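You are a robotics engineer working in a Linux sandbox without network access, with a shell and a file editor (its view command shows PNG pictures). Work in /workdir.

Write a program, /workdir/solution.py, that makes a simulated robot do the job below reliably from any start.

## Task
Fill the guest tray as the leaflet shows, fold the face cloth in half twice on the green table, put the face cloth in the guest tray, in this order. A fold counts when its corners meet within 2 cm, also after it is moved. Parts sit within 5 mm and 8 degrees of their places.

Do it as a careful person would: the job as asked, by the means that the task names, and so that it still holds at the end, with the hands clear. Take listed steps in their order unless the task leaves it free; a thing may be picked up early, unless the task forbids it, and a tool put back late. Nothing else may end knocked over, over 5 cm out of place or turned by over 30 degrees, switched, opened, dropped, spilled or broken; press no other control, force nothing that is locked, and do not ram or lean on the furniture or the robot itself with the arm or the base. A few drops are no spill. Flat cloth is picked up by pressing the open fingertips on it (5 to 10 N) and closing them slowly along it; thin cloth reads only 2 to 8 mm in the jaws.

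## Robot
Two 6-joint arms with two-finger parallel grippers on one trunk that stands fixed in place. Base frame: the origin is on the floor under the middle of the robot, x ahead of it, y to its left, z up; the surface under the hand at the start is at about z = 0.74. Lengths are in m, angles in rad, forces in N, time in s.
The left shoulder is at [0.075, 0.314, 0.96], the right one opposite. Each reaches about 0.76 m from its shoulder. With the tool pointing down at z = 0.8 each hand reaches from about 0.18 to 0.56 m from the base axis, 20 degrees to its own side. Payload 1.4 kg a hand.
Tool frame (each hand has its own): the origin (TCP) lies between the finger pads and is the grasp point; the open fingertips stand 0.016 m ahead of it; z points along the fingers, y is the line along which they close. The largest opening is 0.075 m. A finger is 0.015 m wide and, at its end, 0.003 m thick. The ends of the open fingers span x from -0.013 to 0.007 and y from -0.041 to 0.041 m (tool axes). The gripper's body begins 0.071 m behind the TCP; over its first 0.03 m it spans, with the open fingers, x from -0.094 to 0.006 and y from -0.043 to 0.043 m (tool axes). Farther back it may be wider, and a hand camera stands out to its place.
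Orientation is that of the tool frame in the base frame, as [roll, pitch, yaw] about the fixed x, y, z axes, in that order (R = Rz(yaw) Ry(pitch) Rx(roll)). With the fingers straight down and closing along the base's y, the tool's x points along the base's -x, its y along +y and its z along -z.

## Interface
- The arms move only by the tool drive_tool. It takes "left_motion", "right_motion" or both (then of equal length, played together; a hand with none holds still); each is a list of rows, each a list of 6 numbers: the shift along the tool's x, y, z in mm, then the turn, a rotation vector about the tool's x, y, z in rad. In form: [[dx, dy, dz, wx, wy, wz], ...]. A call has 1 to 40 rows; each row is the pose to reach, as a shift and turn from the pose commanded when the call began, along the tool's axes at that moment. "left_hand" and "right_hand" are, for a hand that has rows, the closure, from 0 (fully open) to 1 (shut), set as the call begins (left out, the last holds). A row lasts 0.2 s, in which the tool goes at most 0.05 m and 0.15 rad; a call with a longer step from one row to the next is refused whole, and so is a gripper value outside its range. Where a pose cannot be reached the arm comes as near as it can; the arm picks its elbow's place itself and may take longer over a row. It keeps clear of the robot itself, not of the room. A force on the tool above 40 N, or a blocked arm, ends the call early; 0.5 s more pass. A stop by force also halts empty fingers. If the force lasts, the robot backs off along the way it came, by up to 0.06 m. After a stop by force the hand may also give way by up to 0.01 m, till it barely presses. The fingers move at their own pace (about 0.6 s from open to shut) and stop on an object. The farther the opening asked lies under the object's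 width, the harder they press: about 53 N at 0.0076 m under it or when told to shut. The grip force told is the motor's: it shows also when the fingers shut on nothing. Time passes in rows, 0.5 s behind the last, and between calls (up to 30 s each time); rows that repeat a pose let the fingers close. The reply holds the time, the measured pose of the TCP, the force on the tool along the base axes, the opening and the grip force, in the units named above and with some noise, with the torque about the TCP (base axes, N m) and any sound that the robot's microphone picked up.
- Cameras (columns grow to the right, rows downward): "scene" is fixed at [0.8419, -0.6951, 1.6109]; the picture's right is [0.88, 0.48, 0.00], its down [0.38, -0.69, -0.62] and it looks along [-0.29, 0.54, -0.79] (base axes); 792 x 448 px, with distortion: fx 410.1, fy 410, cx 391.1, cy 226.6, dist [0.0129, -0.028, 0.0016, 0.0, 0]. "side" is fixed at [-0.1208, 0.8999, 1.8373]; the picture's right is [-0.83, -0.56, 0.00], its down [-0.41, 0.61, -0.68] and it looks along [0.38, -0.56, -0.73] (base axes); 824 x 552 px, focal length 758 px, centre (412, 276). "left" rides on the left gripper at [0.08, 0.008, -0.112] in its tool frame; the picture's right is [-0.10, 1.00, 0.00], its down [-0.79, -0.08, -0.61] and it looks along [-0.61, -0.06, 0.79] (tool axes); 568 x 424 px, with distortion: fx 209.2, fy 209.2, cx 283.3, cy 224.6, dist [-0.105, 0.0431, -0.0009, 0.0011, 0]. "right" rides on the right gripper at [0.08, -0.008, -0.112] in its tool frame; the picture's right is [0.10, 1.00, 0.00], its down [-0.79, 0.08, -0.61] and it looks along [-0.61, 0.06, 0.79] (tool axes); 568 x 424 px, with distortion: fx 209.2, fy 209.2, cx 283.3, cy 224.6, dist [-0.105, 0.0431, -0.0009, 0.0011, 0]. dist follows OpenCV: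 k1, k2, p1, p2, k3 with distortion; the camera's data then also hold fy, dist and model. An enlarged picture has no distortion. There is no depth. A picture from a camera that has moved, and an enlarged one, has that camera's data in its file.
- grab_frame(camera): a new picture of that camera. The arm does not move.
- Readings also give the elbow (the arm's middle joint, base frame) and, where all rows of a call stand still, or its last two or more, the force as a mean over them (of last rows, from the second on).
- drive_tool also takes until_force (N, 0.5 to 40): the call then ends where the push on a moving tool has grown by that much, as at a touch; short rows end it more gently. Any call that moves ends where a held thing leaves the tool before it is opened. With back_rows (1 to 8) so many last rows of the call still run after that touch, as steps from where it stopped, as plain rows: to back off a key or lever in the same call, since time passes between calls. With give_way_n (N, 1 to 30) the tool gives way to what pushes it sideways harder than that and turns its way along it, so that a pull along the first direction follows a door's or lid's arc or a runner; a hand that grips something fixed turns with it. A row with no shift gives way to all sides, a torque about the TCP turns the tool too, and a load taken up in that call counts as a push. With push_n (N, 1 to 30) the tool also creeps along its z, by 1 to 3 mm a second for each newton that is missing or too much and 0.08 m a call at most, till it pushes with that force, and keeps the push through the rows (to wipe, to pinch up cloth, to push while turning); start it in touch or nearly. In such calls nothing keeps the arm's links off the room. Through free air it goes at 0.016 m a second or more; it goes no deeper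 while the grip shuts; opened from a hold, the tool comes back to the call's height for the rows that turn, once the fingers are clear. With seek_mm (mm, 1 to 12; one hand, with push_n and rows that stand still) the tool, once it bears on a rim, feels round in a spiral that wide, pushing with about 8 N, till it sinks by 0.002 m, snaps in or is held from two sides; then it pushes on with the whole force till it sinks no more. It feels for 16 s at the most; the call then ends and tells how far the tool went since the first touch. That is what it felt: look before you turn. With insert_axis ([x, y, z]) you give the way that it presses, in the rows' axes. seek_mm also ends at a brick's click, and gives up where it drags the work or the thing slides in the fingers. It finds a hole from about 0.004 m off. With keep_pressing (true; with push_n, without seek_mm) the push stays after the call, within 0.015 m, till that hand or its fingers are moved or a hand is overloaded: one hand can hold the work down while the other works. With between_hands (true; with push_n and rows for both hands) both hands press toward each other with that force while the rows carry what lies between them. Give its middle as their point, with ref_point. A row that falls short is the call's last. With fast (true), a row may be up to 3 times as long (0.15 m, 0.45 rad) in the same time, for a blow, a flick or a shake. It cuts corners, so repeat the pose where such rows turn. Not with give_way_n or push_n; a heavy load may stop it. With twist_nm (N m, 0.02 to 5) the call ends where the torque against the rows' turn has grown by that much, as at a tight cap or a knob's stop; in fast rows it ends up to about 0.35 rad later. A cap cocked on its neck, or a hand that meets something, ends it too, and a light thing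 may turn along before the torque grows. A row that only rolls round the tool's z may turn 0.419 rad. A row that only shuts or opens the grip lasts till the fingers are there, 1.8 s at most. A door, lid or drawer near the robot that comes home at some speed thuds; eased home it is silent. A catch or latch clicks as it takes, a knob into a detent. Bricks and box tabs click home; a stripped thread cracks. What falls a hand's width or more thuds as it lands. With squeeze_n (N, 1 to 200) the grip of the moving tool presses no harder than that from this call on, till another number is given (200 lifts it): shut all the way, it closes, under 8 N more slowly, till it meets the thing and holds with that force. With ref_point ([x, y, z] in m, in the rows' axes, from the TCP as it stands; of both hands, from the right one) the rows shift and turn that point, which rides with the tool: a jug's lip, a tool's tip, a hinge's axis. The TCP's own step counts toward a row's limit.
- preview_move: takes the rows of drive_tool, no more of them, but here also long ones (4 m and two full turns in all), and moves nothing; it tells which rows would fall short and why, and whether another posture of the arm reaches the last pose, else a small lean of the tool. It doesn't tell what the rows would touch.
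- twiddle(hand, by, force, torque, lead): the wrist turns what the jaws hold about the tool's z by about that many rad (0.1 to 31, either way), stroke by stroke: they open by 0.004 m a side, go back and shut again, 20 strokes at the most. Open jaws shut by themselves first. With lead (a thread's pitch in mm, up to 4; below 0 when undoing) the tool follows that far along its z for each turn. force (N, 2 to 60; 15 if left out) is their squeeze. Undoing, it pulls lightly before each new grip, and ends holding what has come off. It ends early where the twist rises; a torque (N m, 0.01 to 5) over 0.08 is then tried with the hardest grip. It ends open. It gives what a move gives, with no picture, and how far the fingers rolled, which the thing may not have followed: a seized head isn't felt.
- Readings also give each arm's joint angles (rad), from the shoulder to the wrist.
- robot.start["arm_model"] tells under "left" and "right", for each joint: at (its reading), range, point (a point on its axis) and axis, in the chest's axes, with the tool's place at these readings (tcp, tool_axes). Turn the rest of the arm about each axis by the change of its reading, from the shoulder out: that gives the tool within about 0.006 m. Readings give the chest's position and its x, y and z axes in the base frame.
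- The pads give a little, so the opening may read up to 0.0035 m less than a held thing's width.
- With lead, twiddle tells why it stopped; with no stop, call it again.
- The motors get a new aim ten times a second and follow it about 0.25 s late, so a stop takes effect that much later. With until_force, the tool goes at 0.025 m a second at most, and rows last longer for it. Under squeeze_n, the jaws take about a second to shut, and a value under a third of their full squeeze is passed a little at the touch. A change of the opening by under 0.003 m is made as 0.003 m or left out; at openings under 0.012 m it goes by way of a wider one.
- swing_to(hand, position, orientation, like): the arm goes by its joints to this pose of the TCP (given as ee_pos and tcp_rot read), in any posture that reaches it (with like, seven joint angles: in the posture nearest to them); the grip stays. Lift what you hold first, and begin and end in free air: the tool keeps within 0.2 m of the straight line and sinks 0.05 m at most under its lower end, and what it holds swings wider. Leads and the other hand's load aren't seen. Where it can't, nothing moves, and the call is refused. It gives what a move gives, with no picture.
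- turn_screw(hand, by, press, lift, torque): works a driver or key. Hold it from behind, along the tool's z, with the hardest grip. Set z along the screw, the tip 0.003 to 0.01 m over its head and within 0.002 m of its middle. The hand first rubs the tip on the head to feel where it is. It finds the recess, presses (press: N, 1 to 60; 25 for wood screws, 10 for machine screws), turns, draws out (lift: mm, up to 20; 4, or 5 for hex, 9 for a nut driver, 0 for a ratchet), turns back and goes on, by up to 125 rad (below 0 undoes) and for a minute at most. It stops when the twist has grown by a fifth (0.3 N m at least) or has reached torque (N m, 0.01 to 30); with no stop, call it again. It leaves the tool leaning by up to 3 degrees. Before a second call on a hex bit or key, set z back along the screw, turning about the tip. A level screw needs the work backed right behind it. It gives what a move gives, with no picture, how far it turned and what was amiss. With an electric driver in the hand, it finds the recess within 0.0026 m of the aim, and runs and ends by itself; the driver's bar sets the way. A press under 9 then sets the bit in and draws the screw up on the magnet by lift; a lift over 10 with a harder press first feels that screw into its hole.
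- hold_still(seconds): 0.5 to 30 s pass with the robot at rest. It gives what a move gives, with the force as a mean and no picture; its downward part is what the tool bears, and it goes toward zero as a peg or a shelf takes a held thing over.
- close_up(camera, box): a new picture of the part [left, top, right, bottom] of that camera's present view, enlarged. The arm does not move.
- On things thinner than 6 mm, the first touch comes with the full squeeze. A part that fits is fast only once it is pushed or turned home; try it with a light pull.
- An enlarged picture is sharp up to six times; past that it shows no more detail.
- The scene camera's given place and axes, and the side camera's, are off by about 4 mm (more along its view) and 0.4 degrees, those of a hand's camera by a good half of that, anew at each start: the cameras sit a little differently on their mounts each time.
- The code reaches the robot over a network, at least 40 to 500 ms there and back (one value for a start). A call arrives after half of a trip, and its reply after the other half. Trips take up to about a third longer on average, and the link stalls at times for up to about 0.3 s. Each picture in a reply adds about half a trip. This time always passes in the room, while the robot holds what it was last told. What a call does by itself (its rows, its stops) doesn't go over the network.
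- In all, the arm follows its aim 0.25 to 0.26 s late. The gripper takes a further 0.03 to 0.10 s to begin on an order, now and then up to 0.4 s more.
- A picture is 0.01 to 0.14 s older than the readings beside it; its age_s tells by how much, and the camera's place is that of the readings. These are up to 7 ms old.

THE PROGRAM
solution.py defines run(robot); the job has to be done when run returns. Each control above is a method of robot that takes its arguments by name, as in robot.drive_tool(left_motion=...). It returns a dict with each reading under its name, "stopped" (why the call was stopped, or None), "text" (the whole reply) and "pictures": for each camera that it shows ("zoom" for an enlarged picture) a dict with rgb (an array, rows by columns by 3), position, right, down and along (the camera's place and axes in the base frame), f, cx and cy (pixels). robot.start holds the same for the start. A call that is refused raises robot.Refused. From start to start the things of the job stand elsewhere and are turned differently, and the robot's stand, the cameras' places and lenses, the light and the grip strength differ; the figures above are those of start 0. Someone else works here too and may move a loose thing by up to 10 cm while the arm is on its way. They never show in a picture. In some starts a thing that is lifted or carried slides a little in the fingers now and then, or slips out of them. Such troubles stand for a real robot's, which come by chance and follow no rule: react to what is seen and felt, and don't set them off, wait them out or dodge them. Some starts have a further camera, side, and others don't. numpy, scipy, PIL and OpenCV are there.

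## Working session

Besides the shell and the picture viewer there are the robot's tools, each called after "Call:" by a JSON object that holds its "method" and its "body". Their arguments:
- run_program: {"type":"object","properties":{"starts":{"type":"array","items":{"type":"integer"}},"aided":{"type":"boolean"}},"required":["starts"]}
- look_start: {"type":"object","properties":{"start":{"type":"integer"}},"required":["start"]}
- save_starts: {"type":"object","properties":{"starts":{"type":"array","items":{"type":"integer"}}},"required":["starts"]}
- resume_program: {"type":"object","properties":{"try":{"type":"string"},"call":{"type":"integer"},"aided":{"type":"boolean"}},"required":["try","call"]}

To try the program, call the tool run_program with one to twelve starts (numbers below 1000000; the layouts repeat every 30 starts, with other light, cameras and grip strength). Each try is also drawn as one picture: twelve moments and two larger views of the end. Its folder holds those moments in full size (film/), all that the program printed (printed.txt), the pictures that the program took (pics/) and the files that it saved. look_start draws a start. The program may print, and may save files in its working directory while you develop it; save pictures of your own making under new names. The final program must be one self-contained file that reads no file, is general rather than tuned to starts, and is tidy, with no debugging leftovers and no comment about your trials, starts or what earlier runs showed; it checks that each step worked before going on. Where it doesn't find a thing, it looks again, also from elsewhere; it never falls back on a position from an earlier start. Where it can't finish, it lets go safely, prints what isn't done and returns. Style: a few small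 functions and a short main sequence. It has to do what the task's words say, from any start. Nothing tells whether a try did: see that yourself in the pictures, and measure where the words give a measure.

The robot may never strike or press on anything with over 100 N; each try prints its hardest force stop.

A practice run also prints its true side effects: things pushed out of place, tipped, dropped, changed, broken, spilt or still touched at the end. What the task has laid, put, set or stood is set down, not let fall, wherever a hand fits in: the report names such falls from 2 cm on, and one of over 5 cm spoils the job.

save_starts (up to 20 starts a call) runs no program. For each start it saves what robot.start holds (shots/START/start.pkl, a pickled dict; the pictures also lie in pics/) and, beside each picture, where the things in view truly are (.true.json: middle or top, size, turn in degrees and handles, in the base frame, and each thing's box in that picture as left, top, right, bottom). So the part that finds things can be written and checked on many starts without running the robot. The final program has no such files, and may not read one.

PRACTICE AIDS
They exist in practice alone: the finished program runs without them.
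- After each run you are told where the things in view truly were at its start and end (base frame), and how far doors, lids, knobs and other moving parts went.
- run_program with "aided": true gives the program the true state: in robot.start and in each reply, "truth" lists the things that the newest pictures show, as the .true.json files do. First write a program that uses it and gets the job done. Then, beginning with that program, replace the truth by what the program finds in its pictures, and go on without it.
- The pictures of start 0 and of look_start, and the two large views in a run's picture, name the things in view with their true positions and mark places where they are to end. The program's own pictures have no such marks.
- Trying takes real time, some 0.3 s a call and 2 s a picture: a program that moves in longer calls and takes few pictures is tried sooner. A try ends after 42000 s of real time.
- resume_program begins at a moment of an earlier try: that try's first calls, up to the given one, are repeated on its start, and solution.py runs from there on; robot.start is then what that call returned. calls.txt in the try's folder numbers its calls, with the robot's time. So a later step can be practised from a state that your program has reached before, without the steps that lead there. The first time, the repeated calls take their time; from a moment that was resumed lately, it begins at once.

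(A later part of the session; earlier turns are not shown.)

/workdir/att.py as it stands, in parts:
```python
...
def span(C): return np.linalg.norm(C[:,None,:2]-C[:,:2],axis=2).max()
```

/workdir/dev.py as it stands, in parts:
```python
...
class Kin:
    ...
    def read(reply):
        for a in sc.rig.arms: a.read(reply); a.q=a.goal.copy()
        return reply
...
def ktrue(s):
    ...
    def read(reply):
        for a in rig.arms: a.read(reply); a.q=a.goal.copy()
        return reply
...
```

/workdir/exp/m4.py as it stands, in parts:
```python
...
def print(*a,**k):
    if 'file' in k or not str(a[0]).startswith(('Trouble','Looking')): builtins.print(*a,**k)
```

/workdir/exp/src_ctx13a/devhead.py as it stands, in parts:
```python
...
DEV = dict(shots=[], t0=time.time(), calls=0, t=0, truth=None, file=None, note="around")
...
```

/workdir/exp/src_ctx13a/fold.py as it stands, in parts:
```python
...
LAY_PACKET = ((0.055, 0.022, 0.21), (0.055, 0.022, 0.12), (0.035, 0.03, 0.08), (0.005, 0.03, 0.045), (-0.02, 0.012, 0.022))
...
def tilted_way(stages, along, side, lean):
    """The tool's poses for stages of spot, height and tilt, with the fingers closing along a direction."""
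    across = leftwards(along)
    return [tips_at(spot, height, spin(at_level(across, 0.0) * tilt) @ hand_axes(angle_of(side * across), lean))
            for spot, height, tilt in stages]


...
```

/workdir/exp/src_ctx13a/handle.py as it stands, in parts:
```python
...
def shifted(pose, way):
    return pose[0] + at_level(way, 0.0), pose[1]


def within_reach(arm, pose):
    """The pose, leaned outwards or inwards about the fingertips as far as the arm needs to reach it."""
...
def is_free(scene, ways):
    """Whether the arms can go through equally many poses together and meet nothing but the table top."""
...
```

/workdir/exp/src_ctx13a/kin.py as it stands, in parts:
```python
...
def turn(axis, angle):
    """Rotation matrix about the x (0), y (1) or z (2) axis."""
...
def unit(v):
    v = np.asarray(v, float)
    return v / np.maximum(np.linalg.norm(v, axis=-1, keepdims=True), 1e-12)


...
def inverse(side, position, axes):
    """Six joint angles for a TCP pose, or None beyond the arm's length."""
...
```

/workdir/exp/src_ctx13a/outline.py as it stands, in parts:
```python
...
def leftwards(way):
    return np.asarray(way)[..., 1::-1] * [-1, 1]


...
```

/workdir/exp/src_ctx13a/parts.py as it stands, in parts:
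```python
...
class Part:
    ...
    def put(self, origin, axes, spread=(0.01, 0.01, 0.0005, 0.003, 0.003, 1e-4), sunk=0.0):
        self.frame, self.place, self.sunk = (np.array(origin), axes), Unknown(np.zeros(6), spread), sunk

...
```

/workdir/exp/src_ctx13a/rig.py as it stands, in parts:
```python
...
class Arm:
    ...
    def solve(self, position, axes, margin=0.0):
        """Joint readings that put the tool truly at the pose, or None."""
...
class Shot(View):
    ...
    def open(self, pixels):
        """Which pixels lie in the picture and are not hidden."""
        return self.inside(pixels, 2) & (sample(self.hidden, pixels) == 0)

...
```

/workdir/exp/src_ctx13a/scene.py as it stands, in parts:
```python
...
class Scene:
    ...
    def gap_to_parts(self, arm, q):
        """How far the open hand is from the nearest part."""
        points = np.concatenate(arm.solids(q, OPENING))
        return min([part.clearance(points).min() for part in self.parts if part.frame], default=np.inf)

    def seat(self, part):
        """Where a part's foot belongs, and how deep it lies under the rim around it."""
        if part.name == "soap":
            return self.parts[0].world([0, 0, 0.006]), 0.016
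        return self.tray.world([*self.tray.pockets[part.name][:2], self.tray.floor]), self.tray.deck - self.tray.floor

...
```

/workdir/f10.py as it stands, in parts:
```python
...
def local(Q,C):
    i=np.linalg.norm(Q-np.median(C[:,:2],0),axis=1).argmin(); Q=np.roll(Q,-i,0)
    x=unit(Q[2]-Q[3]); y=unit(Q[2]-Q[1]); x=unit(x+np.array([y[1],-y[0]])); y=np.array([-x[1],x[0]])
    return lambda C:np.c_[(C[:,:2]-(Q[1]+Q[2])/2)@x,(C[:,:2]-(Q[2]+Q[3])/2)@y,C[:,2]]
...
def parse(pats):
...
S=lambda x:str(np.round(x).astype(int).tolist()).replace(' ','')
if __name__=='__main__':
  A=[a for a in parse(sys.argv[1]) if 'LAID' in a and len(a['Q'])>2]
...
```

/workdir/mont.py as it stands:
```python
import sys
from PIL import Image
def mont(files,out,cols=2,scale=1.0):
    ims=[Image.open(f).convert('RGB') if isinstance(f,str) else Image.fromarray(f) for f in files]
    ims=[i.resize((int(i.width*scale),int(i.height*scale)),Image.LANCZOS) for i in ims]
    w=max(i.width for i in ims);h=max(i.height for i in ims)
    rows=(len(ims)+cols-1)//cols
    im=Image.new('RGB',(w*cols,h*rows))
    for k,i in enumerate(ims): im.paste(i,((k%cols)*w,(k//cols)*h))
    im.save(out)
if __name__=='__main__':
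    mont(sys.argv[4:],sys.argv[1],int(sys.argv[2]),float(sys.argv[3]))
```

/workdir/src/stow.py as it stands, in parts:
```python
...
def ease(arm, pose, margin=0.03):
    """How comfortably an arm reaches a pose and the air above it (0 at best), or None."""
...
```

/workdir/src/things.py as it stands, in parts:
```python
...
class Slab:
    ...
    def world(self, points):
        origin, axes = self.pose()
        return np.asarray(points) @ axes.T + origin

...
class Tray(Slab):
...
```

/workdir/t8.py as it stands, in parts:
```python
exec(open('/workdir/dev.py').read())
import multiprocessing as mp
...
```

```bash
cd /workdir && cat > t9.py <<'E'
exec(open('/workdir/dev.py').read())
def one(s):
    sc=ktrue(s%30); sc.heap=None; scene=sc; arm=sc.rig.right
    for p in sc.parts: p.put(sc.seat(p)[0],np.eye(3)); p.stowed=True
    middle = scene.tray.world([*Tray.bay, 0])[:2]; print('layout',s,middle.round(3),np.degrees(sc.tray.place.value[2]).round())
    for quarter in np.arange(4)*np.pi/2:
      along = turn(2, scene.tray.place.value[2] + quarter)[:2, 0]
      for side in (1,-1):
        out=[]
        for lean in (-.4,-.2,.05,.28,.45,.65,.85):
            way=tilted_way([(middle + back * along + aside * leftwards(along), height, -.5) for back, aside, height in LAY_PACKET],along, side, lean)
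            t=''
            try: way[:2]=[within_reach(arm,h) for h in way[:2]]
            except Trouble: t+='H'
            opened=arm.solve(*shifted(way[-1], -0.03 * along))
            if ease(arm,way[-1]) is None or opened is None:
                q=inverse(arm.side,*way[-1]); t+='E'+('-' if q is None else ''.join(str(i) for i in range(6) if not arm.limits[i,0]+.1<q[i]<arm.limits[i,1]-.1))
            else:
                t+='%.0f'%(1000*scene.gap_to_parts(arm,opened))
                if not is_free(scene,{arm:way}): t+='('+DEV['why'].replace(' ','')[:34]+')'
            out.append(t)
        print(' ',along.round(1),side,*out)
for s in eval(sys.argv[1]): one(s)
print(ktrue(0).rig.right.limits)
E
python3 t9.py '6,15,25'
```

```text
layout 6 [ 0.501 -0.141] 168.0
  [-1.   0.2] 1 E23 E- E- HE- HE- HE- HE-
  [-1.   0.2] -1 E- E- E- E- E- E- E
  [-0.2 -1. ] 1 E- E- E- E- E 126 126
  [-0.2 -1. ] -1 HE5 HE5 HE- HE- HE- HE- HE-
  [ 1.  -0.2] 1 121 119 86 53 29 2([right,5,6,[6,2],-0.0078]) -14([right,4,6,[7,2],-0.0172])
  [ 1.  -0.2] -1 H7([right,5,6,[6,2],-0.0067]) HE5 HE5 HE5 HE5 HE5 HE35
  [0.2 1. ] 1 HE5 HE5 HE5 HE5 HE5 HE35 HE-
  [0.2 1. ] -1 E- -5 -5 -6 -4 -5 -12
layout 15 [ 0.543 -0.144] 151.0
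  [-0.9  0.5] 1 HE5 HE- HE- HE- HE- HE- HE-
  [-0.9  0.5] -1 E- E- E- E- E- E2 -8([right,5,6,[4,2],-0.0131])
  [-0.5 -0.9] 1 E- E- E- E- E- E- E
  [-0.5 -0.9] -1 HE- HE- HE- HE- HE- HE- HE-
  [ 0.9 -0.5] 1 E- 119([reach,[[3,4,5]]]) 86 53 29 2([right,5,6,[6,2],-0.0078]) -14([right,4,6,[7,2],-0.0172])
  [ 0.9 -0.5] -1 HE5 HE5 HE5 HE5 HE5 HE- HE-
  [0.5 0.9] 1 HE5 HE5 HE5 HE5 HE5 HE35 HE-
  [0.5 0.9] -1 E- -5 -5 -6 -4 -5 -12
layout 25 [ 0.509 -0.306] 139.0
  [-0.8  0.7] 1 12([right,7,8,[4,2],-0.0062]) HE35 HE- HE- HE- HE- HE-
  [-0.8  0.7] -1 E- E- E- E- E3 13 -8([right,5,6,[4,2],-0.0131])
  [-0.7 -0.8] 1 E- E- E- E- E 126 126
  [-0.7 -0.8] -1 HE5 HE5 HE- HE- HE- HE- HE-
  [ 0.8 -0.7] 1 121([reach,[[3]]]) 119 86 53 29 2([right,5,6,[6,2],-0.0078]) -14([right,4,6,[7,2],-0.0172])
  [ 0.8 -0.7] -1 HE5 HE5 HE5 HE5 HE5 HE5 HE35
  [0.7 0.8] 1 HE5 HE5 HE5 HE5 HE5 HE5 HE35
  [0.7 0.8] -1 3([right,5,6,[1,1],-0.0005]) -5 -5 -6 -4 -5 -12
[[-2.5531  2.9894]
 [-1.5059  2.0295]
 [ 0.3602  3.0243]
 [-1.5059  1.5059]
 [ 0.0649  3.0767]
 [-2.0295  2.0295]]
```

```bash
cd /workdir && cat pv.py; grep -h "held\|LAID\|carried\|grab\|FOLD2" runs/072_start66/log.txt | cut -c1-200; python3 f10.py '069_* 070_* 072_*' 2>&1 | head -40
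```

```text
import sys,glob,os,cv2,numpy as np
run,cols,w=sys.argv[1],int(sys.argv[2]),int(sys.argv[3])
F=sorted([f for f in glob.glob(f'/workdir/runs/{run}/pics/*.png') if not os.path.basename(f).startswith('000_')],key=lambda f:int(os.path.basename(f).split('_')[0]))
ims=[]
for p in sys.argv[4:]:
    im=cv2.imread(F[int(p)]); im=cv2.resize(im,(w,int(w*im.shape[0]/im.shape[1])),interpolation=cv2.INTER_AREA); c=np.zeros((int(w*.75),w,3),np.uint8); c[:len(im)]=im[:len(c)]
    cv2.putText(c,p,(4,16),0,.55,(0,0,255),2); ims.append(c)
ims+=[ims[0]*0]*(-len(ims)%cols)
cv2.imwrite('/workdir/v/s.png',np.vstack([np.hstack(ims[i:i+cols]) for i in range(0,len(ims),cols)]))
[c83 t167 p23]   >> stopped in row 5 (right hand): the held thing left the tool; the commanded pose is now the measured one
[c83 t167 p23] STOPPED stopped in row 5 (right hand): the held thing left the tool; the commanded pose is now the measured one []
[c425 t967 p101] held [[[347, 63, 17], [340, 66, 8], [354, 122, 43], [352, 59, 23]], 0.27] [[[422.0, 92.0, 770.0], 0.0065]]
[c430 t984 p102] FOLD2 [[[345, 62, 9], [339, 66, 6], [343, 73, 23], [346, 58, 14]], 0.27] []
[c455 t1028 p111] grab -1 0.28
[c466 t1054 p113] carried [[[456, -198, 211], [462, -206, 203], [426, -208, 243], [454, -199, 222]], 0.1] []
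[c470 t1059 p116] held [[[537, -201, 35], [544, -206, 29], [495, -207, 69], [538, -201, 43]], 0.21] [[[520.0, -166.0, 766.0], 0.0119]]
[c477 t1074 p117] LAID [[[570, -214, 14], [562, -230, 11], [549, -214, 27], [564, -215, 20]], 0.27] []
[c837 t1980 p202] held [[[365, 35, 30], [359, 39, 12], [358, 39, 6], [365, 85, 46]], 0.25] [[[434.0, 70.0, 773.0], 0.0104]]
[c842 t1996 p203] FOLD2 [[[358, 32, 15], [358, 38, 10], [358, 39, 4], [361, 48, 30]], 0.26] []
[c867 t2040 p212] grab -1 0.28
[c878 t2065 p214] carried [[[457, -203, 228], [456, -206, 222], [460, -206, 205], [419, -202, 244]], 0.1] []
[c882 t2070 p217] held [[[536, -204, 52], [538, -204, 46], [541, -204, 32], [501, -210, 63]], 0.2] [[[518.0, -166.0, 767.0], 0.0119]]
[c889 t2085 p218] LAID [[[567, -212, 19], [561, -218, 17], [573, -221, 9], [545, -210, 34]], 0.27] []
[c1390 t3347 p330] held [[[356, 21, 28], [346, 26, 18], [341, 28, 3], [354, 77, 52]], 0.26] [[[420.0, 57.0, 770.0], 0.0058]]
[c1395 t3363 p331] FOLD2 [[[356, 19, 13], [344, 25, 11], [341, 28, 3], [342, 32, 19]], 0.27] []
[c1728 t4170 p406] held [[[357, 24, 3], [372, 64, 56], [360, 21, 40], [360, 22, 15]], 0.26] [[[430.0, 58.0, 771.0], 0.0068]]
[c1733 t4187 p407] FOLD2 [[[357, 24, 3], [362, 27, 23], [358, 13, 15], [359, 20, 11]], 0.27] []
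[c1758 t4232 p416] grab -1 0.28
[c1770 t4257 p418] carried [[[463, -203, 208], [424, -199, 242], [457, -200, 228], [458, -198, 217]], 0.1] []
[c1774 t4263 p421] held [[[546, -201, 31], [498, -200, 65], [538, -201, 49], [540, -198, 41]], 0.21] [[[519.0, -166.0, 765.0], 0.0119]]
[c1781 t4277 p422] LAID [[[577, -224, 9], [549, -207, 28], [574, -215, 21], [570, -217, 16]], 0.26] []
069_13 c604 g15 15>15 d6 [[2,-3],[-1,-5],[2,1]] [0,3]
069_13 c1010 g15 16>16 d10 [[4,1],[1,-5],[9,-4]] [0,4]
069_13 c1987 g15 8>14 d9 [[3,2],[0,-6],[5,-4]] [-4,7]
069_3 c361 g14 15>14 d3 [[1,1],[1,-3],[-3,-1]] [1,1]
069_3 c1203 g14 15>16 d12 [[-1,-9],[2,-11],[-1,1]] [1,7]
069_36 c395 g15 14>16 d12 [[8,-8],[1,2],[-1,1]] [-7,3]
069_41 c707 g15 14>10 d7 [[3,-1],[3,-4],[2,-3]] [1,5]
069_44 c547 g14 13>13 d11 [[4,-1],[7,-6],[2,-3]] [-4,3]
069_50 c456 g15 16>13 d8 [[7,-1],[7,-2],[2,1]] [-1,1]
069_50 c869 g15 15>14 d9 [[2,-3],[1,-7],[2,-3]] [-5,4]
069_52 c797 g15 12>8 d8 [[3,-6],[4,-4],[4,-1]] [-4,11]
069_52 c1365 g15 13>13 d2 [[1,-1],[1,0],[-1,0]] [-3,4]
069_9 c425 g15 15>13 d9 [[4,-5],[4,-3],[-4,4]] [6,11]
070_60 c491 g14 19>12 d8 [[4,-5],[1,3],[2,-3]] [2,5]
070_62 c342 g15 13>12 d6 [[0,-4],[3,-5],[2,0]] [-4,7]
070_63 c361 g15 16>11 d12 [[7,-4],[2,-2],[7,-1]] [-4,10]
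070_63 c678 g16 11>11 d6 [[-3,-1],[0,-4],[4,-3]] [-2,11]
070_65 c1164 g15 15>16 d14 [[1,4],[0,2],[3,-14]] [5,3]
070_66 c1746 g14 11>16 d6 [[2,4],[3,-2],[-3,4]] [1,16]
070_88 c435 g14 15>16 d14 [[11,7],[13,-1],[-1,-2]] [9,-9]
072_62 c638 g14 14>13 d7 [[-2,-3],[4,-5],[2,1]] [-4,8]
072_66 c342 g14 15>21 d14 [[-9,-7],[1,-10],[5,1]] [7,5]
072_66 c754 g14 16>30 d21 [[-9,-16],[-6,-3],[0,6]] [4,11]
072_66 c1648 g14 15>33 d28 [[-10,-20],[-5,-9],[4,11]] [4,14]
072_71 c409 g14 17>11 d7 [[2,1],[2,-2],[3,-6]] [5,-3]
072_74 c256 g14 11>17 d7 [[3,1],[5,-1],[3,-2]] [-5,1]
072_80 c427 g15 17>13 d5 [[0,-3],[2,-3],[2,-3]] [5,2]
072_82 c642 g15 16>12 d7 [[1,-3],[1,-6],[3,-2]] [-5,6]
```

```bash
cd /workdir && python3 pv.py 072_start66 3 420 214 217 218 418 421 422; grep -h "held \|LAID\|carried\|grab" runs/072_start80/log.txt runs/072_start71/log.txt | cut -c1-200
```

```text
[c149 t328 p43]   >> stopped in row 5 (right hand): the held thing left the tool; the commanded pose is now the measured one
[c149 t328 p43] STOPPED stopped in row 5 (right hand): the held thing left the tool; the commanded pose is now the measured one []
[c503 t1083 p136] held [[[342, 89, 6], [335, 97, 8], [344, 147, 30], [349, 83, 18]], 0.27] [[[411.0, 124.0, 770.0], 0.0063]]
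[c533 t1138 p146] grab -1 0.05
[c544 t1161 p148] carried [[[521, -28, 208], [519, -24, 204], [534, -14, 249], [520, -31, 216]], 0.11] []
[c548 t1167 p151] held [[[449, -40, 28], [446, -38, 23], [461, -26, 69], [448, -42, 35]], 0.22] [[[486.0, -70.0, 764.0], 0.0124]]
[c554 t1179 p152] LAID [[[427, -38, 12], [432, -28, 12], [429, -33, 28], [426, -40, 18]], 0.26] []
[c489 t1003 p125] held [[[310, 62, 30], [296, 68, 11], [293, 67, 5], [303, 127, 42]], 0.25] [[[365.0, 105.0, 772.0], 0.0097]]
[c519 t1062 p135] grab -1 0.05
[c531 t1089 p137] carried [[[265, -144, 227], [260, -149, 214], [260, -148, 206], [244, -124, 258]], 0.12] []
[c535 t1094 p140] held [[[308, -209, 43], [305, -216, 32], [313, -213, 24], [289, -181, 81]], 0.23] [[[323.0, -169.0, 765.0], 0.0127]]
[c541 t1104 p141] LAID [[[318, -236, 19], [310, -238, 14], [307, -237, 9], [309, -231, 34]], 0.27] []
```

View /workdir/v/s.png

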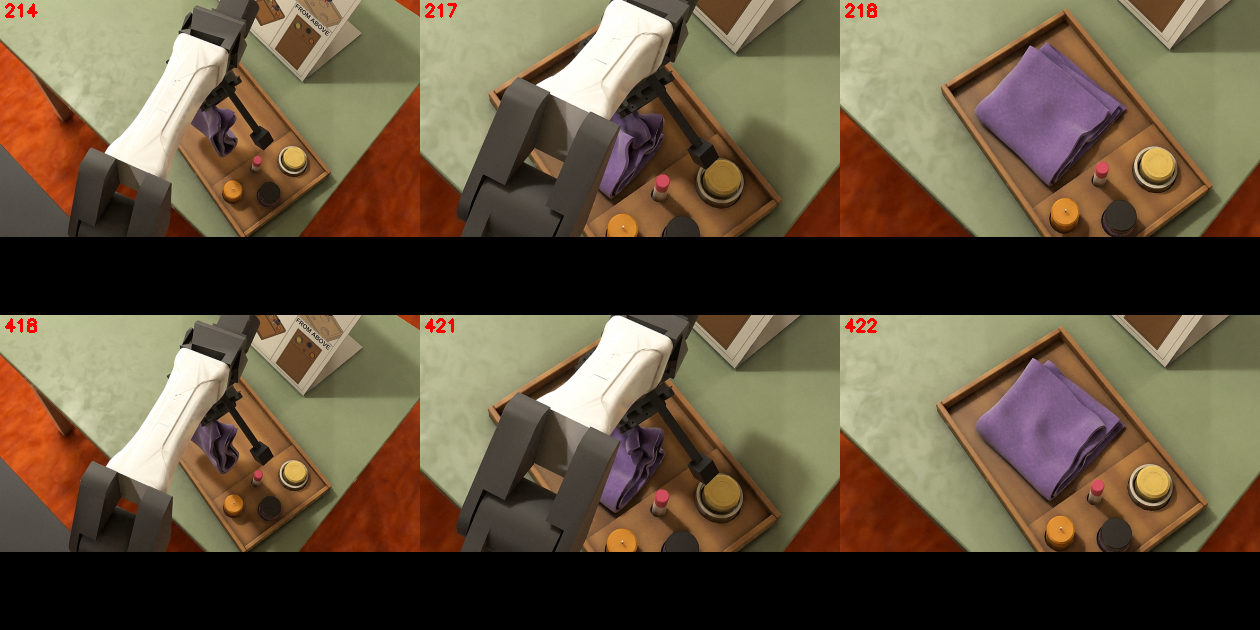

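```bash
cd /workdir && python3 f10.py '068_*' 2>&1 | grep drift; grep "grab" runs/06[89]_*/log.txt runs/07[02]_*/log.txt | sed -E 's/runs.//; s/_start/_/; s/.log.txt.*grab//' | uniq -c | tr -s ' ' | tr '\n' ';'; python3 dry5.py 'range(30)' | cut -c1-100
```

```text
w2 0.33 17 drift [6,10,14,17] med [[0,-4],[1,-2],[1,-1]] mad [[4,5],[4,6],[2,4]] ok 0.88
w2 0.45 22 drift [8,10,15,20] med [[4,-2],[4,-5],[3,0]] mad [[4,4],[4,4],[4,3]] ok 0.82
side 0 23 drift [7,10,15,20] med [[2,-4],[3,-4],[1,0]] mad [[4,4],[2,5],[3,3]] ok 0.87
side 0.02 16 drift [6,10,13,16] med [[2,-2],[2,-4],[2,-2]] mad [[5,4],[4,4],[4,2]] ok 0.81
tilt -0.5 20 drift [6,10,13,16] med [[3,-2],[3,-4],[3,-1]] mad [[4,3],[3,7],[4,3]] ok 0.95
tilt -0.2 19 drift [9,11,16,19] med [[2,-5],[3,-2],[1,0]] mad [[6,6],[3,4],[2,3]] ok 0.74
low 0.022 22 drift [6,10,12,20] med [[2,-2],[1,-1],[1,-1]] mad [[3,4],[4,3],[3,3]] ok 0.91
low 0.032 17 drift [6,13,15,17] med [[0,-4],[4,-6],[2,-1]] mad [[6,4],[3,4],[4,3]] ok 0.76
sweep 0 26 drift [6,10,16,20] med [[4,-3],[2,-2],[1,-1]] mad [[5,5],[3,4],[2,3]] ok 0.88
sweep 0.045 13 drift [8,10,13,15] med [[1,-2],[5,-6],[3,0]] mad [[3,3],[3,4],[2,3]] ok 0.77
 5 068_35 -1 0.05; 7 068_37 -1 0.05; 5 068_41 -1 0.05; 5 068_44 -1 0.05; 6 068_46 -1 0.05; 3 068_50 -1 0.28; 5 068_52 -1 0.05; 3 068_58 1 0.05; 3 069_13 -1 0.05; 2 069_3 -1 0.05; 1 069_36 -1 0.05; 1 069_41 -1 0.05; 1 069_44 -1 0.05; 2 069_50 -1 0.05; 2 069_52 -1 0.05; 1 069_9 -1 0.05; 1 070_60 -1 0.28; 1 070_62 -1 0.28; 2 070_63 -1 -0.2; 4 070_65 -1 0.5; 3 070_66 -1 0.5; 3 070_85 -1 0.5; 1 070_88 -1 0.05; 1 072_62 -1 0.28; 3 072_66 -1 0.28; 1 072_71 -1 0.05; 1 072_74 -1 0.05; 1 072_80 -1 0.05; 1 072_82 -1 0.05;0 [-1.  1.] 64 29 [0.5] 6 ['r100'] [1]
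1 [ 1. -1.] 42 62 [0.5] 6 ['r60'] [3]
2 [-1.  1.] 50 29 [0.5] 6 ['r100'] [1]
3 [ 1. -1.] 19 62 [0.5] 6 ['r60'] [2]
4 [ 1. -1.] 42 62 [0.5] 6 ['r60'] [3]
5 [-1.  1.] 47 29 [0.5] 4 ['r100'] [1]
6 [-1.  1.] 45 30 [0.05] 4 ['r100'] [1]
7 [ 1. -1.] 42 62 [0.5] 6 ['r60'] [3]
8 [-1.  1.] 64 27 [0.5] 6 ['r100'] [2]
9 [-1.  1.] 68 20 [0.5] 6 ['r60'] [3]
10 [-1. -1.] 74 58 [0.5] 6 ['r60'] [4]
11 [ 1. -1.] 42 62 [0.5] 6 ['r60'] [3]
12 [ 1. -1.] 42 62 [0.5] 6 ['r60'] [2]
13 [ 1. -1.] 42 62 [0.5] 6 ['r60'] [4]
14 [ 1. -1.] 42 62 [0.5] 6 ['r60'] [4]
15 [-1.  1.] 45 30 [0.05] 4 ['r100'] [1]
16 [-1.  1.] 65 22 [0.5] 6 ['r60'] [2]
17 [ 1. -1.] 42 62 [0.5] 6 ['r60'] [2]
18 [-1.  1.] 77 22 [0.5] 6 ['r60'] [2]
19 [ 1. -1.] 42 62 [0.5] 6 ['r60'] [3]
20 [ 1. -1.] 42 63 [0.5] 6 ['r60'] [1]
21 [ 1. -1.] 42 62 [0.5] 6 ['r60'] [4]
22 [ 1. -1.] 42 62 [0.5] 6 ['r60'] [3]
23 [ 1. -1.] 42 62 [0.5] 6 ['r60'] [2]
24 [-1.  1.] 64 29 [0.5] 6 ['r100'] [1]
25 [-1.  1.] 50 25 [0.2] 6 ['r100'] [1]
26 [-1.  1.] 64 48 [0.5] 6 ['r60'] [3]
27 [-1.  1.] 58 21 [0.5] 6 ['r60'] [4]
28 [-1.  1.] 74 29 [0.5] 6 ['r100'] [2]
29 [ 1. -1.] 42 62 [0.5] 6 ['r60'] [4]
```

```bash
cd /workdir && cat > f14.py <<'E'
from f10 import *
A=[a for a in parse(sys.argv[1])]
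def st(D,name):
    D=np.array(D); m=np.median(D,0); print(name,len(D),'med',S(m),'mad',S(1.48*np.median(abs(D-m),0)))
B=[a for a in A if 'F1' in a]
st([[a['F1'][1,:2]-a['F1'][0,:2],a['F1'][2,:2]-a['F1'][3,:2]] for a in B],'F1 right(L2-L1),left(L3-L4)')
C=[a for a in A if 'FOLD2' in a]
st([(a['FOLD2']-a['FOLD2'][0])[1:,:2] for a in C],'F2 rel L1')
st([(a['FOLD2'][2,:2]-a['FOLD2'][3,:2])-(a['F1'][2,:2]-a['F1'][3,:2])*[1,-1] for a in C],'change L3-L4')
st([(a['FOLD2'][2:,:2].mean(0)-a['FOLD2'][:2,:2].mean(0)) for a in C],'M')
D=[a for a in A if 'LAID' in a and len(a['Q'])>2]
st([(lambda c:(c-c[0])[1:,:2])(local(a['Q'][2],a['LAID'])(a['LAID'])) for a in D],'bay rel L1')
print(collections.Counter([('ACCEPT' if a.get('accept') else a.get('end','')[:30], 'B' if 'LAID' in a else 'P' if 'FOLD2' in a else 'S' if 'F1' in a else '-') for a in A]).most_common())
for r in sorted({a['run'] for a in B}):
    print(r[-11:],' '.join(S(a['F1'][1,:2]-a['F1'][0,:2])+S(a['F1'][2,:2]-a['F1'][3,:2])+('>'+S(a['FOLD2'][2:,:2].mean(0)-a['FOLD2'][:2,:2].mean(0))+S(a['FOLD2'][2,:2]-a['FOLD2'][3,:2])+'%.0f'%span(a['FOLD2']) if 'FOLD2' in a else '') for a in B if a['run']==r))
E
python3 f14.py '069_* 070_* 072_*'
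```

```text
F1 right(L2-L1),left(L3-L4) 75 med [[4,-2],[-2,-14]] mad [[4,4],[9,3]]
F2 rel L1 49 med [[3,-3],[8,-9],[4,2]] mad [[3,3],[7,3],[3,6]]
change L3-L4 49 med [4,-24] mad [4,4]
M 49 med [4,-2] mad [4,4]
bay rel L1 28 med [[5,-6],[5,-6],[4,4]] mad [[5,4],[6,4],[4,7]]
[(('ACCEPT', 'B'), 23), (('the corners of the cloth do no', 'S'), 21), (('the corners of the cloth do no', 'P'), 13), (('the move was cut short', 'P'), 8), (('the load has slipped', '-'), 6), (('the lower half of the cloth do', '-'), 4), (('the corners of the cloth do no', 'B'), 4), (('the fold is not neat', 'S'), 3), (('the cloth is out of reach', 'S'), 2), (('there is no room for a close l', 'B'), 1)]
069_start13 [11,-3][3,-16]>[6,-5][7,-8]18 [6,-1][0,-13]>[3,-5][7,-13]15 [-3,1][-3,-15]>[2,4][3,-16]16 [-4,-3][-37,-14] [4,-5][-12,-13]>[0,-2][-6,-6]8
/069_start3 [5,-1][-1,-13]>[5,2][1,-15]15 [4,-5][-9,-13] [6,-2][1,-12]>[4,-4][3,-14]15
069_start36 [7,1][3,-14]>[-2,-6][6,-13]14
069_start41 [9,-6][-3,-16]>[4,-6][5,-17]21 [4,-6][-5,-13]>[5,-5][-4,-10]14
069_start44 [2,-4][-4,-18] [3,-1][-3,-12]>[2,0][-2,-13]13
069_start50 [-3,-4][-13,-8]>[10,-5][-8,-7]16 [3,2][-9,-10]>[2,0][-2,-15]15 [4,-6][-16,-14]
069_start52 [2,2][-24,-4] [1,-6][-14,-14] [4,-2][-2,-11]>[2,-5][2,-9]12 [9,3][1,-12]>[4,0][2,-13]13
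/069_start9 [10,-6][-1,-15]>[0,-5][0,-9]15
070_start60 [0,-5][0,-11]>[13,4][17,-4]23 [5,-4][1,-14]>[10,-1][8,-13]19
070_start62 [7,-2][-2,-11]>[2,-4][0,-12]13
070_start63 [1,-2][3,-13]>[6,0][10,-12]16 [2,-1][-7,-14]>[5,-2][0,-10]11
070_start65 [7,1][1,-12]>[5,-4][4,-11]14 [5,0][-1,-10]>[2,-1][4,-12]13 [0,-1][-16,-15] [7,-2][-12,-8]>[7,0][-4,-15]16 [5,1][7,-10]>[3,-9][6,-8]15
070_start66 [3,1][-4,-13]>[0,2][0,-13]13 [5,-4][-9,-16] [2,6][2,-17] [2,-2][-10,-14] [5,-2][-9,-12]>[0,-5][-2,-11]13 [-1,-7][-30,-15] [0,0][-8,-13] [12,-4][1,-9]>[0,-4][-2,-7]11
070_start75 [8,-5][6,-23] [-8,-3][-34,-12] [3,-6][3,-32] [1,-3][4,-31] [-4,13][-33,-17] [15,0][-29,-23]
070_start85 [4,-2][7,-14]>[7,-12][6,-6]19 [5,-2][7,-13]>[3,1][11,-17]20 [-5,-7][-17,-16] [4,-6][2,-14]>[9,-6][7,-13]21 [0,-8][-10,-17] [-4,-1][-25,-15] [6,-4][-2,-9]>[6,0][10,-12]16 [6,-6][1,-19]>[4,-6][4,-6]15
070_start88 [6,0][1,-16]>[7,-1][5,-13]15
072_start62 [4,7][3,-13]>[2,4][13,-15]20 [1,-8][0,-14]>[4,-6][-1,-7]14
072_start66 [9,-2][0,-9]>[2,2][3,-15]15 [4,-6][-11,-15] [1,-1][-4,-12]>[2,2][-3,-16]16 [-30,-38][-11,-15] [5,-3][6,-14]>[6,-1][14,-13]19 [2,-2][-11,-8]>[2,-2][-4,-14]15
072_start71 [2,0][0,-13]>[8,0][8,-15]17
072_start74 [-3,-7][-9,-14]>[-2,6][-11,1]11
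072_start77 [5,1][8,-17]>[45,28][-74,-81]110 [4,-14][-2,-14]>[-7,0][-23,2]23
072_start80 [6,-8][3,-17]>[4,-6][7,-8]17
072_start82 [-16,-1][-26,-6]>[13,-4][-25,-15]38 [9,-1][5,-13]>[6,-4][8,-10]16
072_start85 [-1,-6][-3,-9]>[22,10][40,-5]44 [1,-7][-7,-19] [4,-3][9,-18] [-4,-5][-31,-16] [11,3][6,-12]>[8,-4][12,-10]21 [-5,-6][4,-14]>[14,1][17,-12]25
```

```bash
cd /workdir && cat > f15.py <<'E'
from f10 import *
def who(D,C):
    if not len(D): return ''
    best=min((sum(min(np.linalg.norm((C-(d-o))*[1,1,.7],axis=1).min(),6) for d in D)+.15*np.linalg.norm(o),tuple(o)) for o in (D[:,None]-C).reshape(-1,3)); o=np.array(best[1])
    return ''.join(str(k+1) if e[k]<5 else '?' for d in D for e in [np.linalg.norm((C-(d-o))*[1,1,.7],axis=1)] for k in [e.argmin()])
def several(c): return len(c)>1 and (span(c)>5 or np.ptp(c[:,2])>8.5)
def distinct(c):
    keep=[]
    for p in c:
        if all(np.linalg.norm((p-q)[:2])>5 or abs(p[2]-q[2])>8.5 for q in keep): keep.append(p)
    return np.reshape(keep,(-1,3))
A=parse('068_* 069_* 070_* 072_* 07[3-9]_*')
P=[a for a in A if 'C2' in a and len(a['C2']) and 'slide' in a]
for a in P:
    lo=a['lower']; al=unit(lo[1]-lo[0]); low=np.r_[lo[1]+4*np.array([-al[1],al[0]]),0]
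    R=a['C0'] if several(a['C0']) else np.r_[[low],a['C0']]
    a['R']=R+[*a['slide'],0]; a['ps']=span(np.r_[a['R'],a['C2']])
if __name__=='__main__':
  for a in sorted(P,key=lambda a:span(a['FOLD2'])):
    if a['ps']>21: continue
    o=a['R'][-1]
    s=f"{a['id']:12s} {span(a['FOLD2']):3.0f}/{a['ps']:2.0f} {who(a['C2'],a['FOLD2']):6s} {S(a['R'][0]-o)} {S(a['C2']-o)}"
    if 'C3' in a and len(a['C3']): s+=f" B {span(a['LAID']):2.0f}/{span(a['C3']):2.0f} {who(a['C3'],a['LAID']):4s} n{len(distinct(a['C3']))}"
    print(s)
E
python3 f15.py | sed 's/^0//; s/\],\[/ /g; s/\[\[/| /; s/\]\]//' 
```

```text
68_35 c855    6/ 8 432?   [1,3,-17] | 3,4,11 1,-4,2 0,0,-11 3,-2,16 B 16/18 243  n3
69_13 c1987   8/ 8 434    [1,-6,12] | 5,-2,27 -2,-8,20 5,-5,23 B 14/11 32   n2
68_41 c1257  10/13 431    [1,0,5] | 3,-3,19 3,-8,4 -2,1,-2 B 14/ 8 413  n3
68_41 c311   10/12 43414  [-6,7,-4] | 0,10,16 -6,-1,9 -2,6,8 -6,7,-9 -2,10,11 B 14/15 434  n2
70_63 c678   11/11 423    [-2,-1,-11] | 5,4,17 0,-3,-2 5,-7,6 B 11/10 21   n2
68_44 c2383  11/13 434    [4,2,-14] | 6,1,13 -7,-2,10 5,0,8 B 16/15 34   n2
68_41 c2501  11/12 43?4   [-4,3,-13] | 4,7,16 -1,-4,1 4,2,5 4,6,11 B  7/ 9 443  n2
72_74 c256   11/13 242433 [4,7,-14] | -1,1,2 4,10,16 -1,0,-3 5,9,12 -7,9,8 -6,12,10 B 17/18 2434 n3
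70_66 c1746  11/12 34     [-12,3,-17] | -9,-8,-6 -5,-1,-2 B 16/ 0 3    n1
69_52 c797   12/12 4331   [4,-2,7] | 3,-2,14 5,-10,9 4,-10,4 0,1,-7 B  8/ 8 34?  n2
68_58 c2211  13/13 341    [5,-4,8] | 3,-10,10 2,3,17 -2,2,-3 B 17/19 341? n3
70_62 c342   13/13 3134   [-7,2,-8] | -3,-8,0 -9,3,-14 -2,-8,4 -2,4,5 B 12/13 341  n3
70_65 c547   13/14 43     [6,0,12] | 2,4,20 6,-10,17
70_66 c305   13/13 34     [-1,0,-12] | 1,-6,6 3,7,10
70_66 c1184  13/13 43     [0,-4,-2] | -2,-2,4 -4,-12,-4
69_44 c547   13/14 344    [3,0,11] | 2,-9,10 3,4,21 4,5,26 B 13/13 34   n2
69_52 c1365  13/13 431    [-6,-2,-4] | -1,6,22 2,-8,9 -6,0,-4 B 13/14 431  n3
68_58 c447   13/15 3441   [2,0,5] | 3,-12,10 8,-4,16 7,-6,12 -1,2,-5 B 15/16 13?  n3
68_44 c2039  13/15 43114  [-9,0,-10] | 1,2,7 -4,-9,-4 -10,2,-15 -10,5,-14 -2,2,5 B  9/11 43   n2
68_58 c988   14/15 413    [-12,6,-11] | -6,1,2 -13,7,-12 -6,-5,-6 B 10/11 314  n3
68_37 c1454  14/13 431    [-6,4,-11] | -2,2,6 0,-7,-2 -8,4,-10 B 15/13 34   n2
69_41 c707   14/12 344?   [-1,6,-8] | 0,-6,6 5,4,24 4,2,21 5,-2,10 B 10/10 434  n2
68_44 c258   14/14 43112  [4,-3,9] | 6,3,20 6,-11,8 -2,0,3 -1,-3,3 2,-4,4 B 10/10 34   n2
70_65 c296   14/14 34214  [-8,-1,-12] | 1,-12,-8 -1,0,9 -4,-2,-11 -8,-1,-16 -3,-1,7
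68_37 c886   14/16 3442   [-2,-3,13] | 4,-10,17 0,4,28 2,6,31 -4,-4,9 B 13/13 243  n3
68_44 c731   14/13 3422   [-6,-1,-16] | 3,-10,-1 3,2,7 -2,0,-4 2,1,-1 B 14/14 314  n3
68_46 c1707  14/15 34241  [-3,1,-2] | 4,-9,7 10,5,17 -3,0,4 9,1,12 -4,3,-6 B 19/19 243  n3
69_36 c395   14/14 3413   [-7,1,-11] | -4,-7,2 -9,4,7 -8,5,-18 -4,-9,-2 B 16/16 34   n2
72_62 c638   14/13 324    [2,6,-18] | 1,-7,-6 -4,-2,-12 1,0,2 B 13/14 34312 n4
68_37 c2093  14/16 43124  [-8,6,-14] | 2,6,10 1,-5,-3 -8,8,-12 -2,0,-7 2,0,14 B 15/14 341  n3
72_66 c1648  15/14 34     [-2,2,-17] | -1,-9,-1 2,5,7 B 33/32 4131 n3
69_3 c1203   15/15 432    [-2,-2,-3] | -7,2,1 -1,-12,-9 -8,-3,-11 B 16/16 4231 n3
68_35 c533   15/15 431    [12,-5,8] | 3,-5,11 5,-15,3 -2,-1,-1 B 14/11 341  n3
69_9 c425    15/14 34?    [9,-8,11] | 4,-13,7 4,-4,18 5,-8,13 B 13/14 34   n2
70_88 c435   15/15 43142  [0,3,8] | 2,9,13 5,-6,4 -4,2,-7 3,6,13 -2,2,2 B 16/14 34   n2
69_3 c361    15/15 3412   [-7,1,-11] | 3,-4,6 2,11,18 -5,2,-5 -1,2,-3 B 14/14 3214 n3
68_41 c2035  15/18 3243   [-10,2,-10] | 7,-4,18 -1,0,0 6,11,23 6,-4,14 B 11/11 4323 n3
69_50 c869   15/14 34?    [-1,-2,-4] | -1,-10,-7 -1,4,2 -1,2,-6 B 14/11 34   n2
68_35 c1233  15/14 43     [-2,6,-18] | -1,3,7 2,-8,-8 B 19/19 1234?? n4
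68_44 c1342  15/14 342    [0,0,5] | 3,-10,0 2,-5,7 -2,-1,-2 B 17/16 13   n2
69_13 c604   15/17 34     [4,3,-4] | 7,-13,17 0,0,24 B 15/16 34   n2
70_65 c1164  15/17 3441   [-4,2,-14] | 4,-13,1 -3,-6,17 -1,-4,22 -6,0,-7 B 16/15 4341 n3
70_85 c1811  15/16 4312   [-6,5,-13] | -3,0,9 1,-7,-6 -8,6,-13 -3,-1,-12
72_66 c342   15/16 431    [1,1,4] | 3,7,19 5,-8,11 -1,0,-3
70_65 c948   16/15 342    [-5,2,-8] | 2,-9,8 4,6,14 -3,-3,-1
70_63 c361   16/16 431    [1,-2,10] | -1,6,25 9,-6,18 -3,2,-1 B 11/ 0 2    n1
70_85 c1589  16/16 423    [3,-5,8] | 0,2,20 3,-7,8 9,-9,17
68_50 c265   16/16 314    [1,0,4] | -4,-7,2 -10,8,-6 -2,5,12 B 21/22 1423 n4
68_52 c350   16/16 4321?  [5,-7,11] | 9,-3,23 7,-14,11 2,-7,9 -2,0,6 8,-6,15 B 10/14 4134 n3
69_50 c456   16/15 2343   [7,-2,-22] | -3,-1,-12 4,-7,2 12,-1,2 4,-9,-1 B 13/ 2 32   n2
68_35 c1759  16/16 344    [-1,-1,-5] | -1,-3,-3 1,12,3 1,9,-1 B 17/15 34   n2
69_13 c1010  16/17 34243  [-2,2,22] | 1,-5,17 -2,10,28 -5,-1,11 -3,11,21 1,-6,13 B 16/13 34   n2
72_66 c754   16/16 34?    [2,-1,12] | 0,-7,14 2,8,26 2,4,18 B 30/29 1?2?4? n4
72_82 c642   16/17 3412   [8,-2,8] | 12,-9,15 3,1,20 -1,1,-1 5,-2,9 B 12/12 2341 n4
68_41 c653   16/17 3244   [3,1,-12] | 7,-7,7 -2,1,0 12,10,21 10,9,17 B 19/20 3412?4 n5
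68_35 c1473  17/18 34     [-6,4,-11] | 4,-12,-6 -6,0,2 B 11/ 9 43   n2
68_52 c2549  17/19 431    [-4,0,-11] | 15,-3,11 3,-11,11 2,-2,-6 B 16/17 23341 n4
68_46 c850   17/17 432?3  [7,-1,-15] | 2,9,8 2,-7,4 -4,0,-6 2,7,2 1,-8,-2 B 17/18 234  n3
72_71 c409   17/18 342    [5,5,-3] | 12,-7,15 4,8,26 0,0,10 B 11/12 324  n3
68_37 c1779  17/17 43242  [-2,2,-14] | 1,14,13 6,-2,9 -1,1,-2 0,12,11 3,1,-5 B 16/16 43   n2
68_46 c260   17/19 341    [4,-8,4] | 3,-17,-2 4,-9,10 -3,1,-3 B 11/11 1324 n4
72_80 c427   17/18 1342   [5,-10,-1] | 0,0,-5 9,-15,0 4,-6,8 6,-9,-4 B 13/11 124  n3
68_46 c1988  18/19 31     [0,-3,13] | 9,-12,11 -4,3,1 B 19/21 243  n3
69_13 c363   18/19 3411   [-9,3,-12] | 3,-10,-6 -4,0,11 -11,4,-8 -11,2,-12
68_37 c640   18/12 342?   [-1,1,-8] | 1,-11,3 2,-1,13 -6,-2,-1 1,-4,6 B 16/11 34   n2
70_85 c421   19/18 4342   [3,1,8] | 4,-7,24 11,-13,9 6,-6,27 0,2,6
70_60 c491   19/17 3422   [-2,9,-17] | 7,-5,2 -1,8,11 -3,1,-2 -5,0,-5 B 12/14 1423 n3
72_66 c1310  19/20 324    [5,-2,17] | 13,-8,12 2,-1,12 -1,6,19
68_50 c1073  19/21 3423   [6,0,14] | 10,-8,14 2,9,14 3,-2,8 10,-10,11 B 17/18 13421 n4
68_46 c1377  20/20 4314   [3,-4,7] | 2,-6,13 5,-17,-1 -2,1,-12 0,-6,10 B 17/19 3244 n3
72_62 c467   20/21 3412   [-2,-6,-5] | 6,-9,6 -8,7,12 -4,-6,-7 -3,-4,-1
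68_52 c966   20/19 243    [-3,-1,-2] | -6,-2,-5 -4,2,-1 6,-10,-8 B 16/17 4231 n4
68_52 c2249  20/18 4324   [0,3,-15] | 10,-6,12 1,-15,-8 -3,2,-8 9,-8,9 B 20/17 344  n2
70_85 c636   20/21 432    [6,-2,11] | -1,7,28 11,-10,16 3,-4,10
70_85 c1022  21/20 342    [4,-4,10] | 11,-17,3 5,-3,17 1,-7,6
72_82 c434   38/19 32     [11,1,-4] | 6,-11,8 -7,1,0
72_85 c366   44/19 24?    [1,5,-15] | 1,0,0 3,17,9 14,12,3
68_52 c669   62/19 224    [4,3,-22] | 0,4,2 -2,1,-1 8,18,-2 B 73/ 3 22   n1
72_77 c1011 110/20 31     [7,5,-3] | 7,-15,14 -1,-1,0
```

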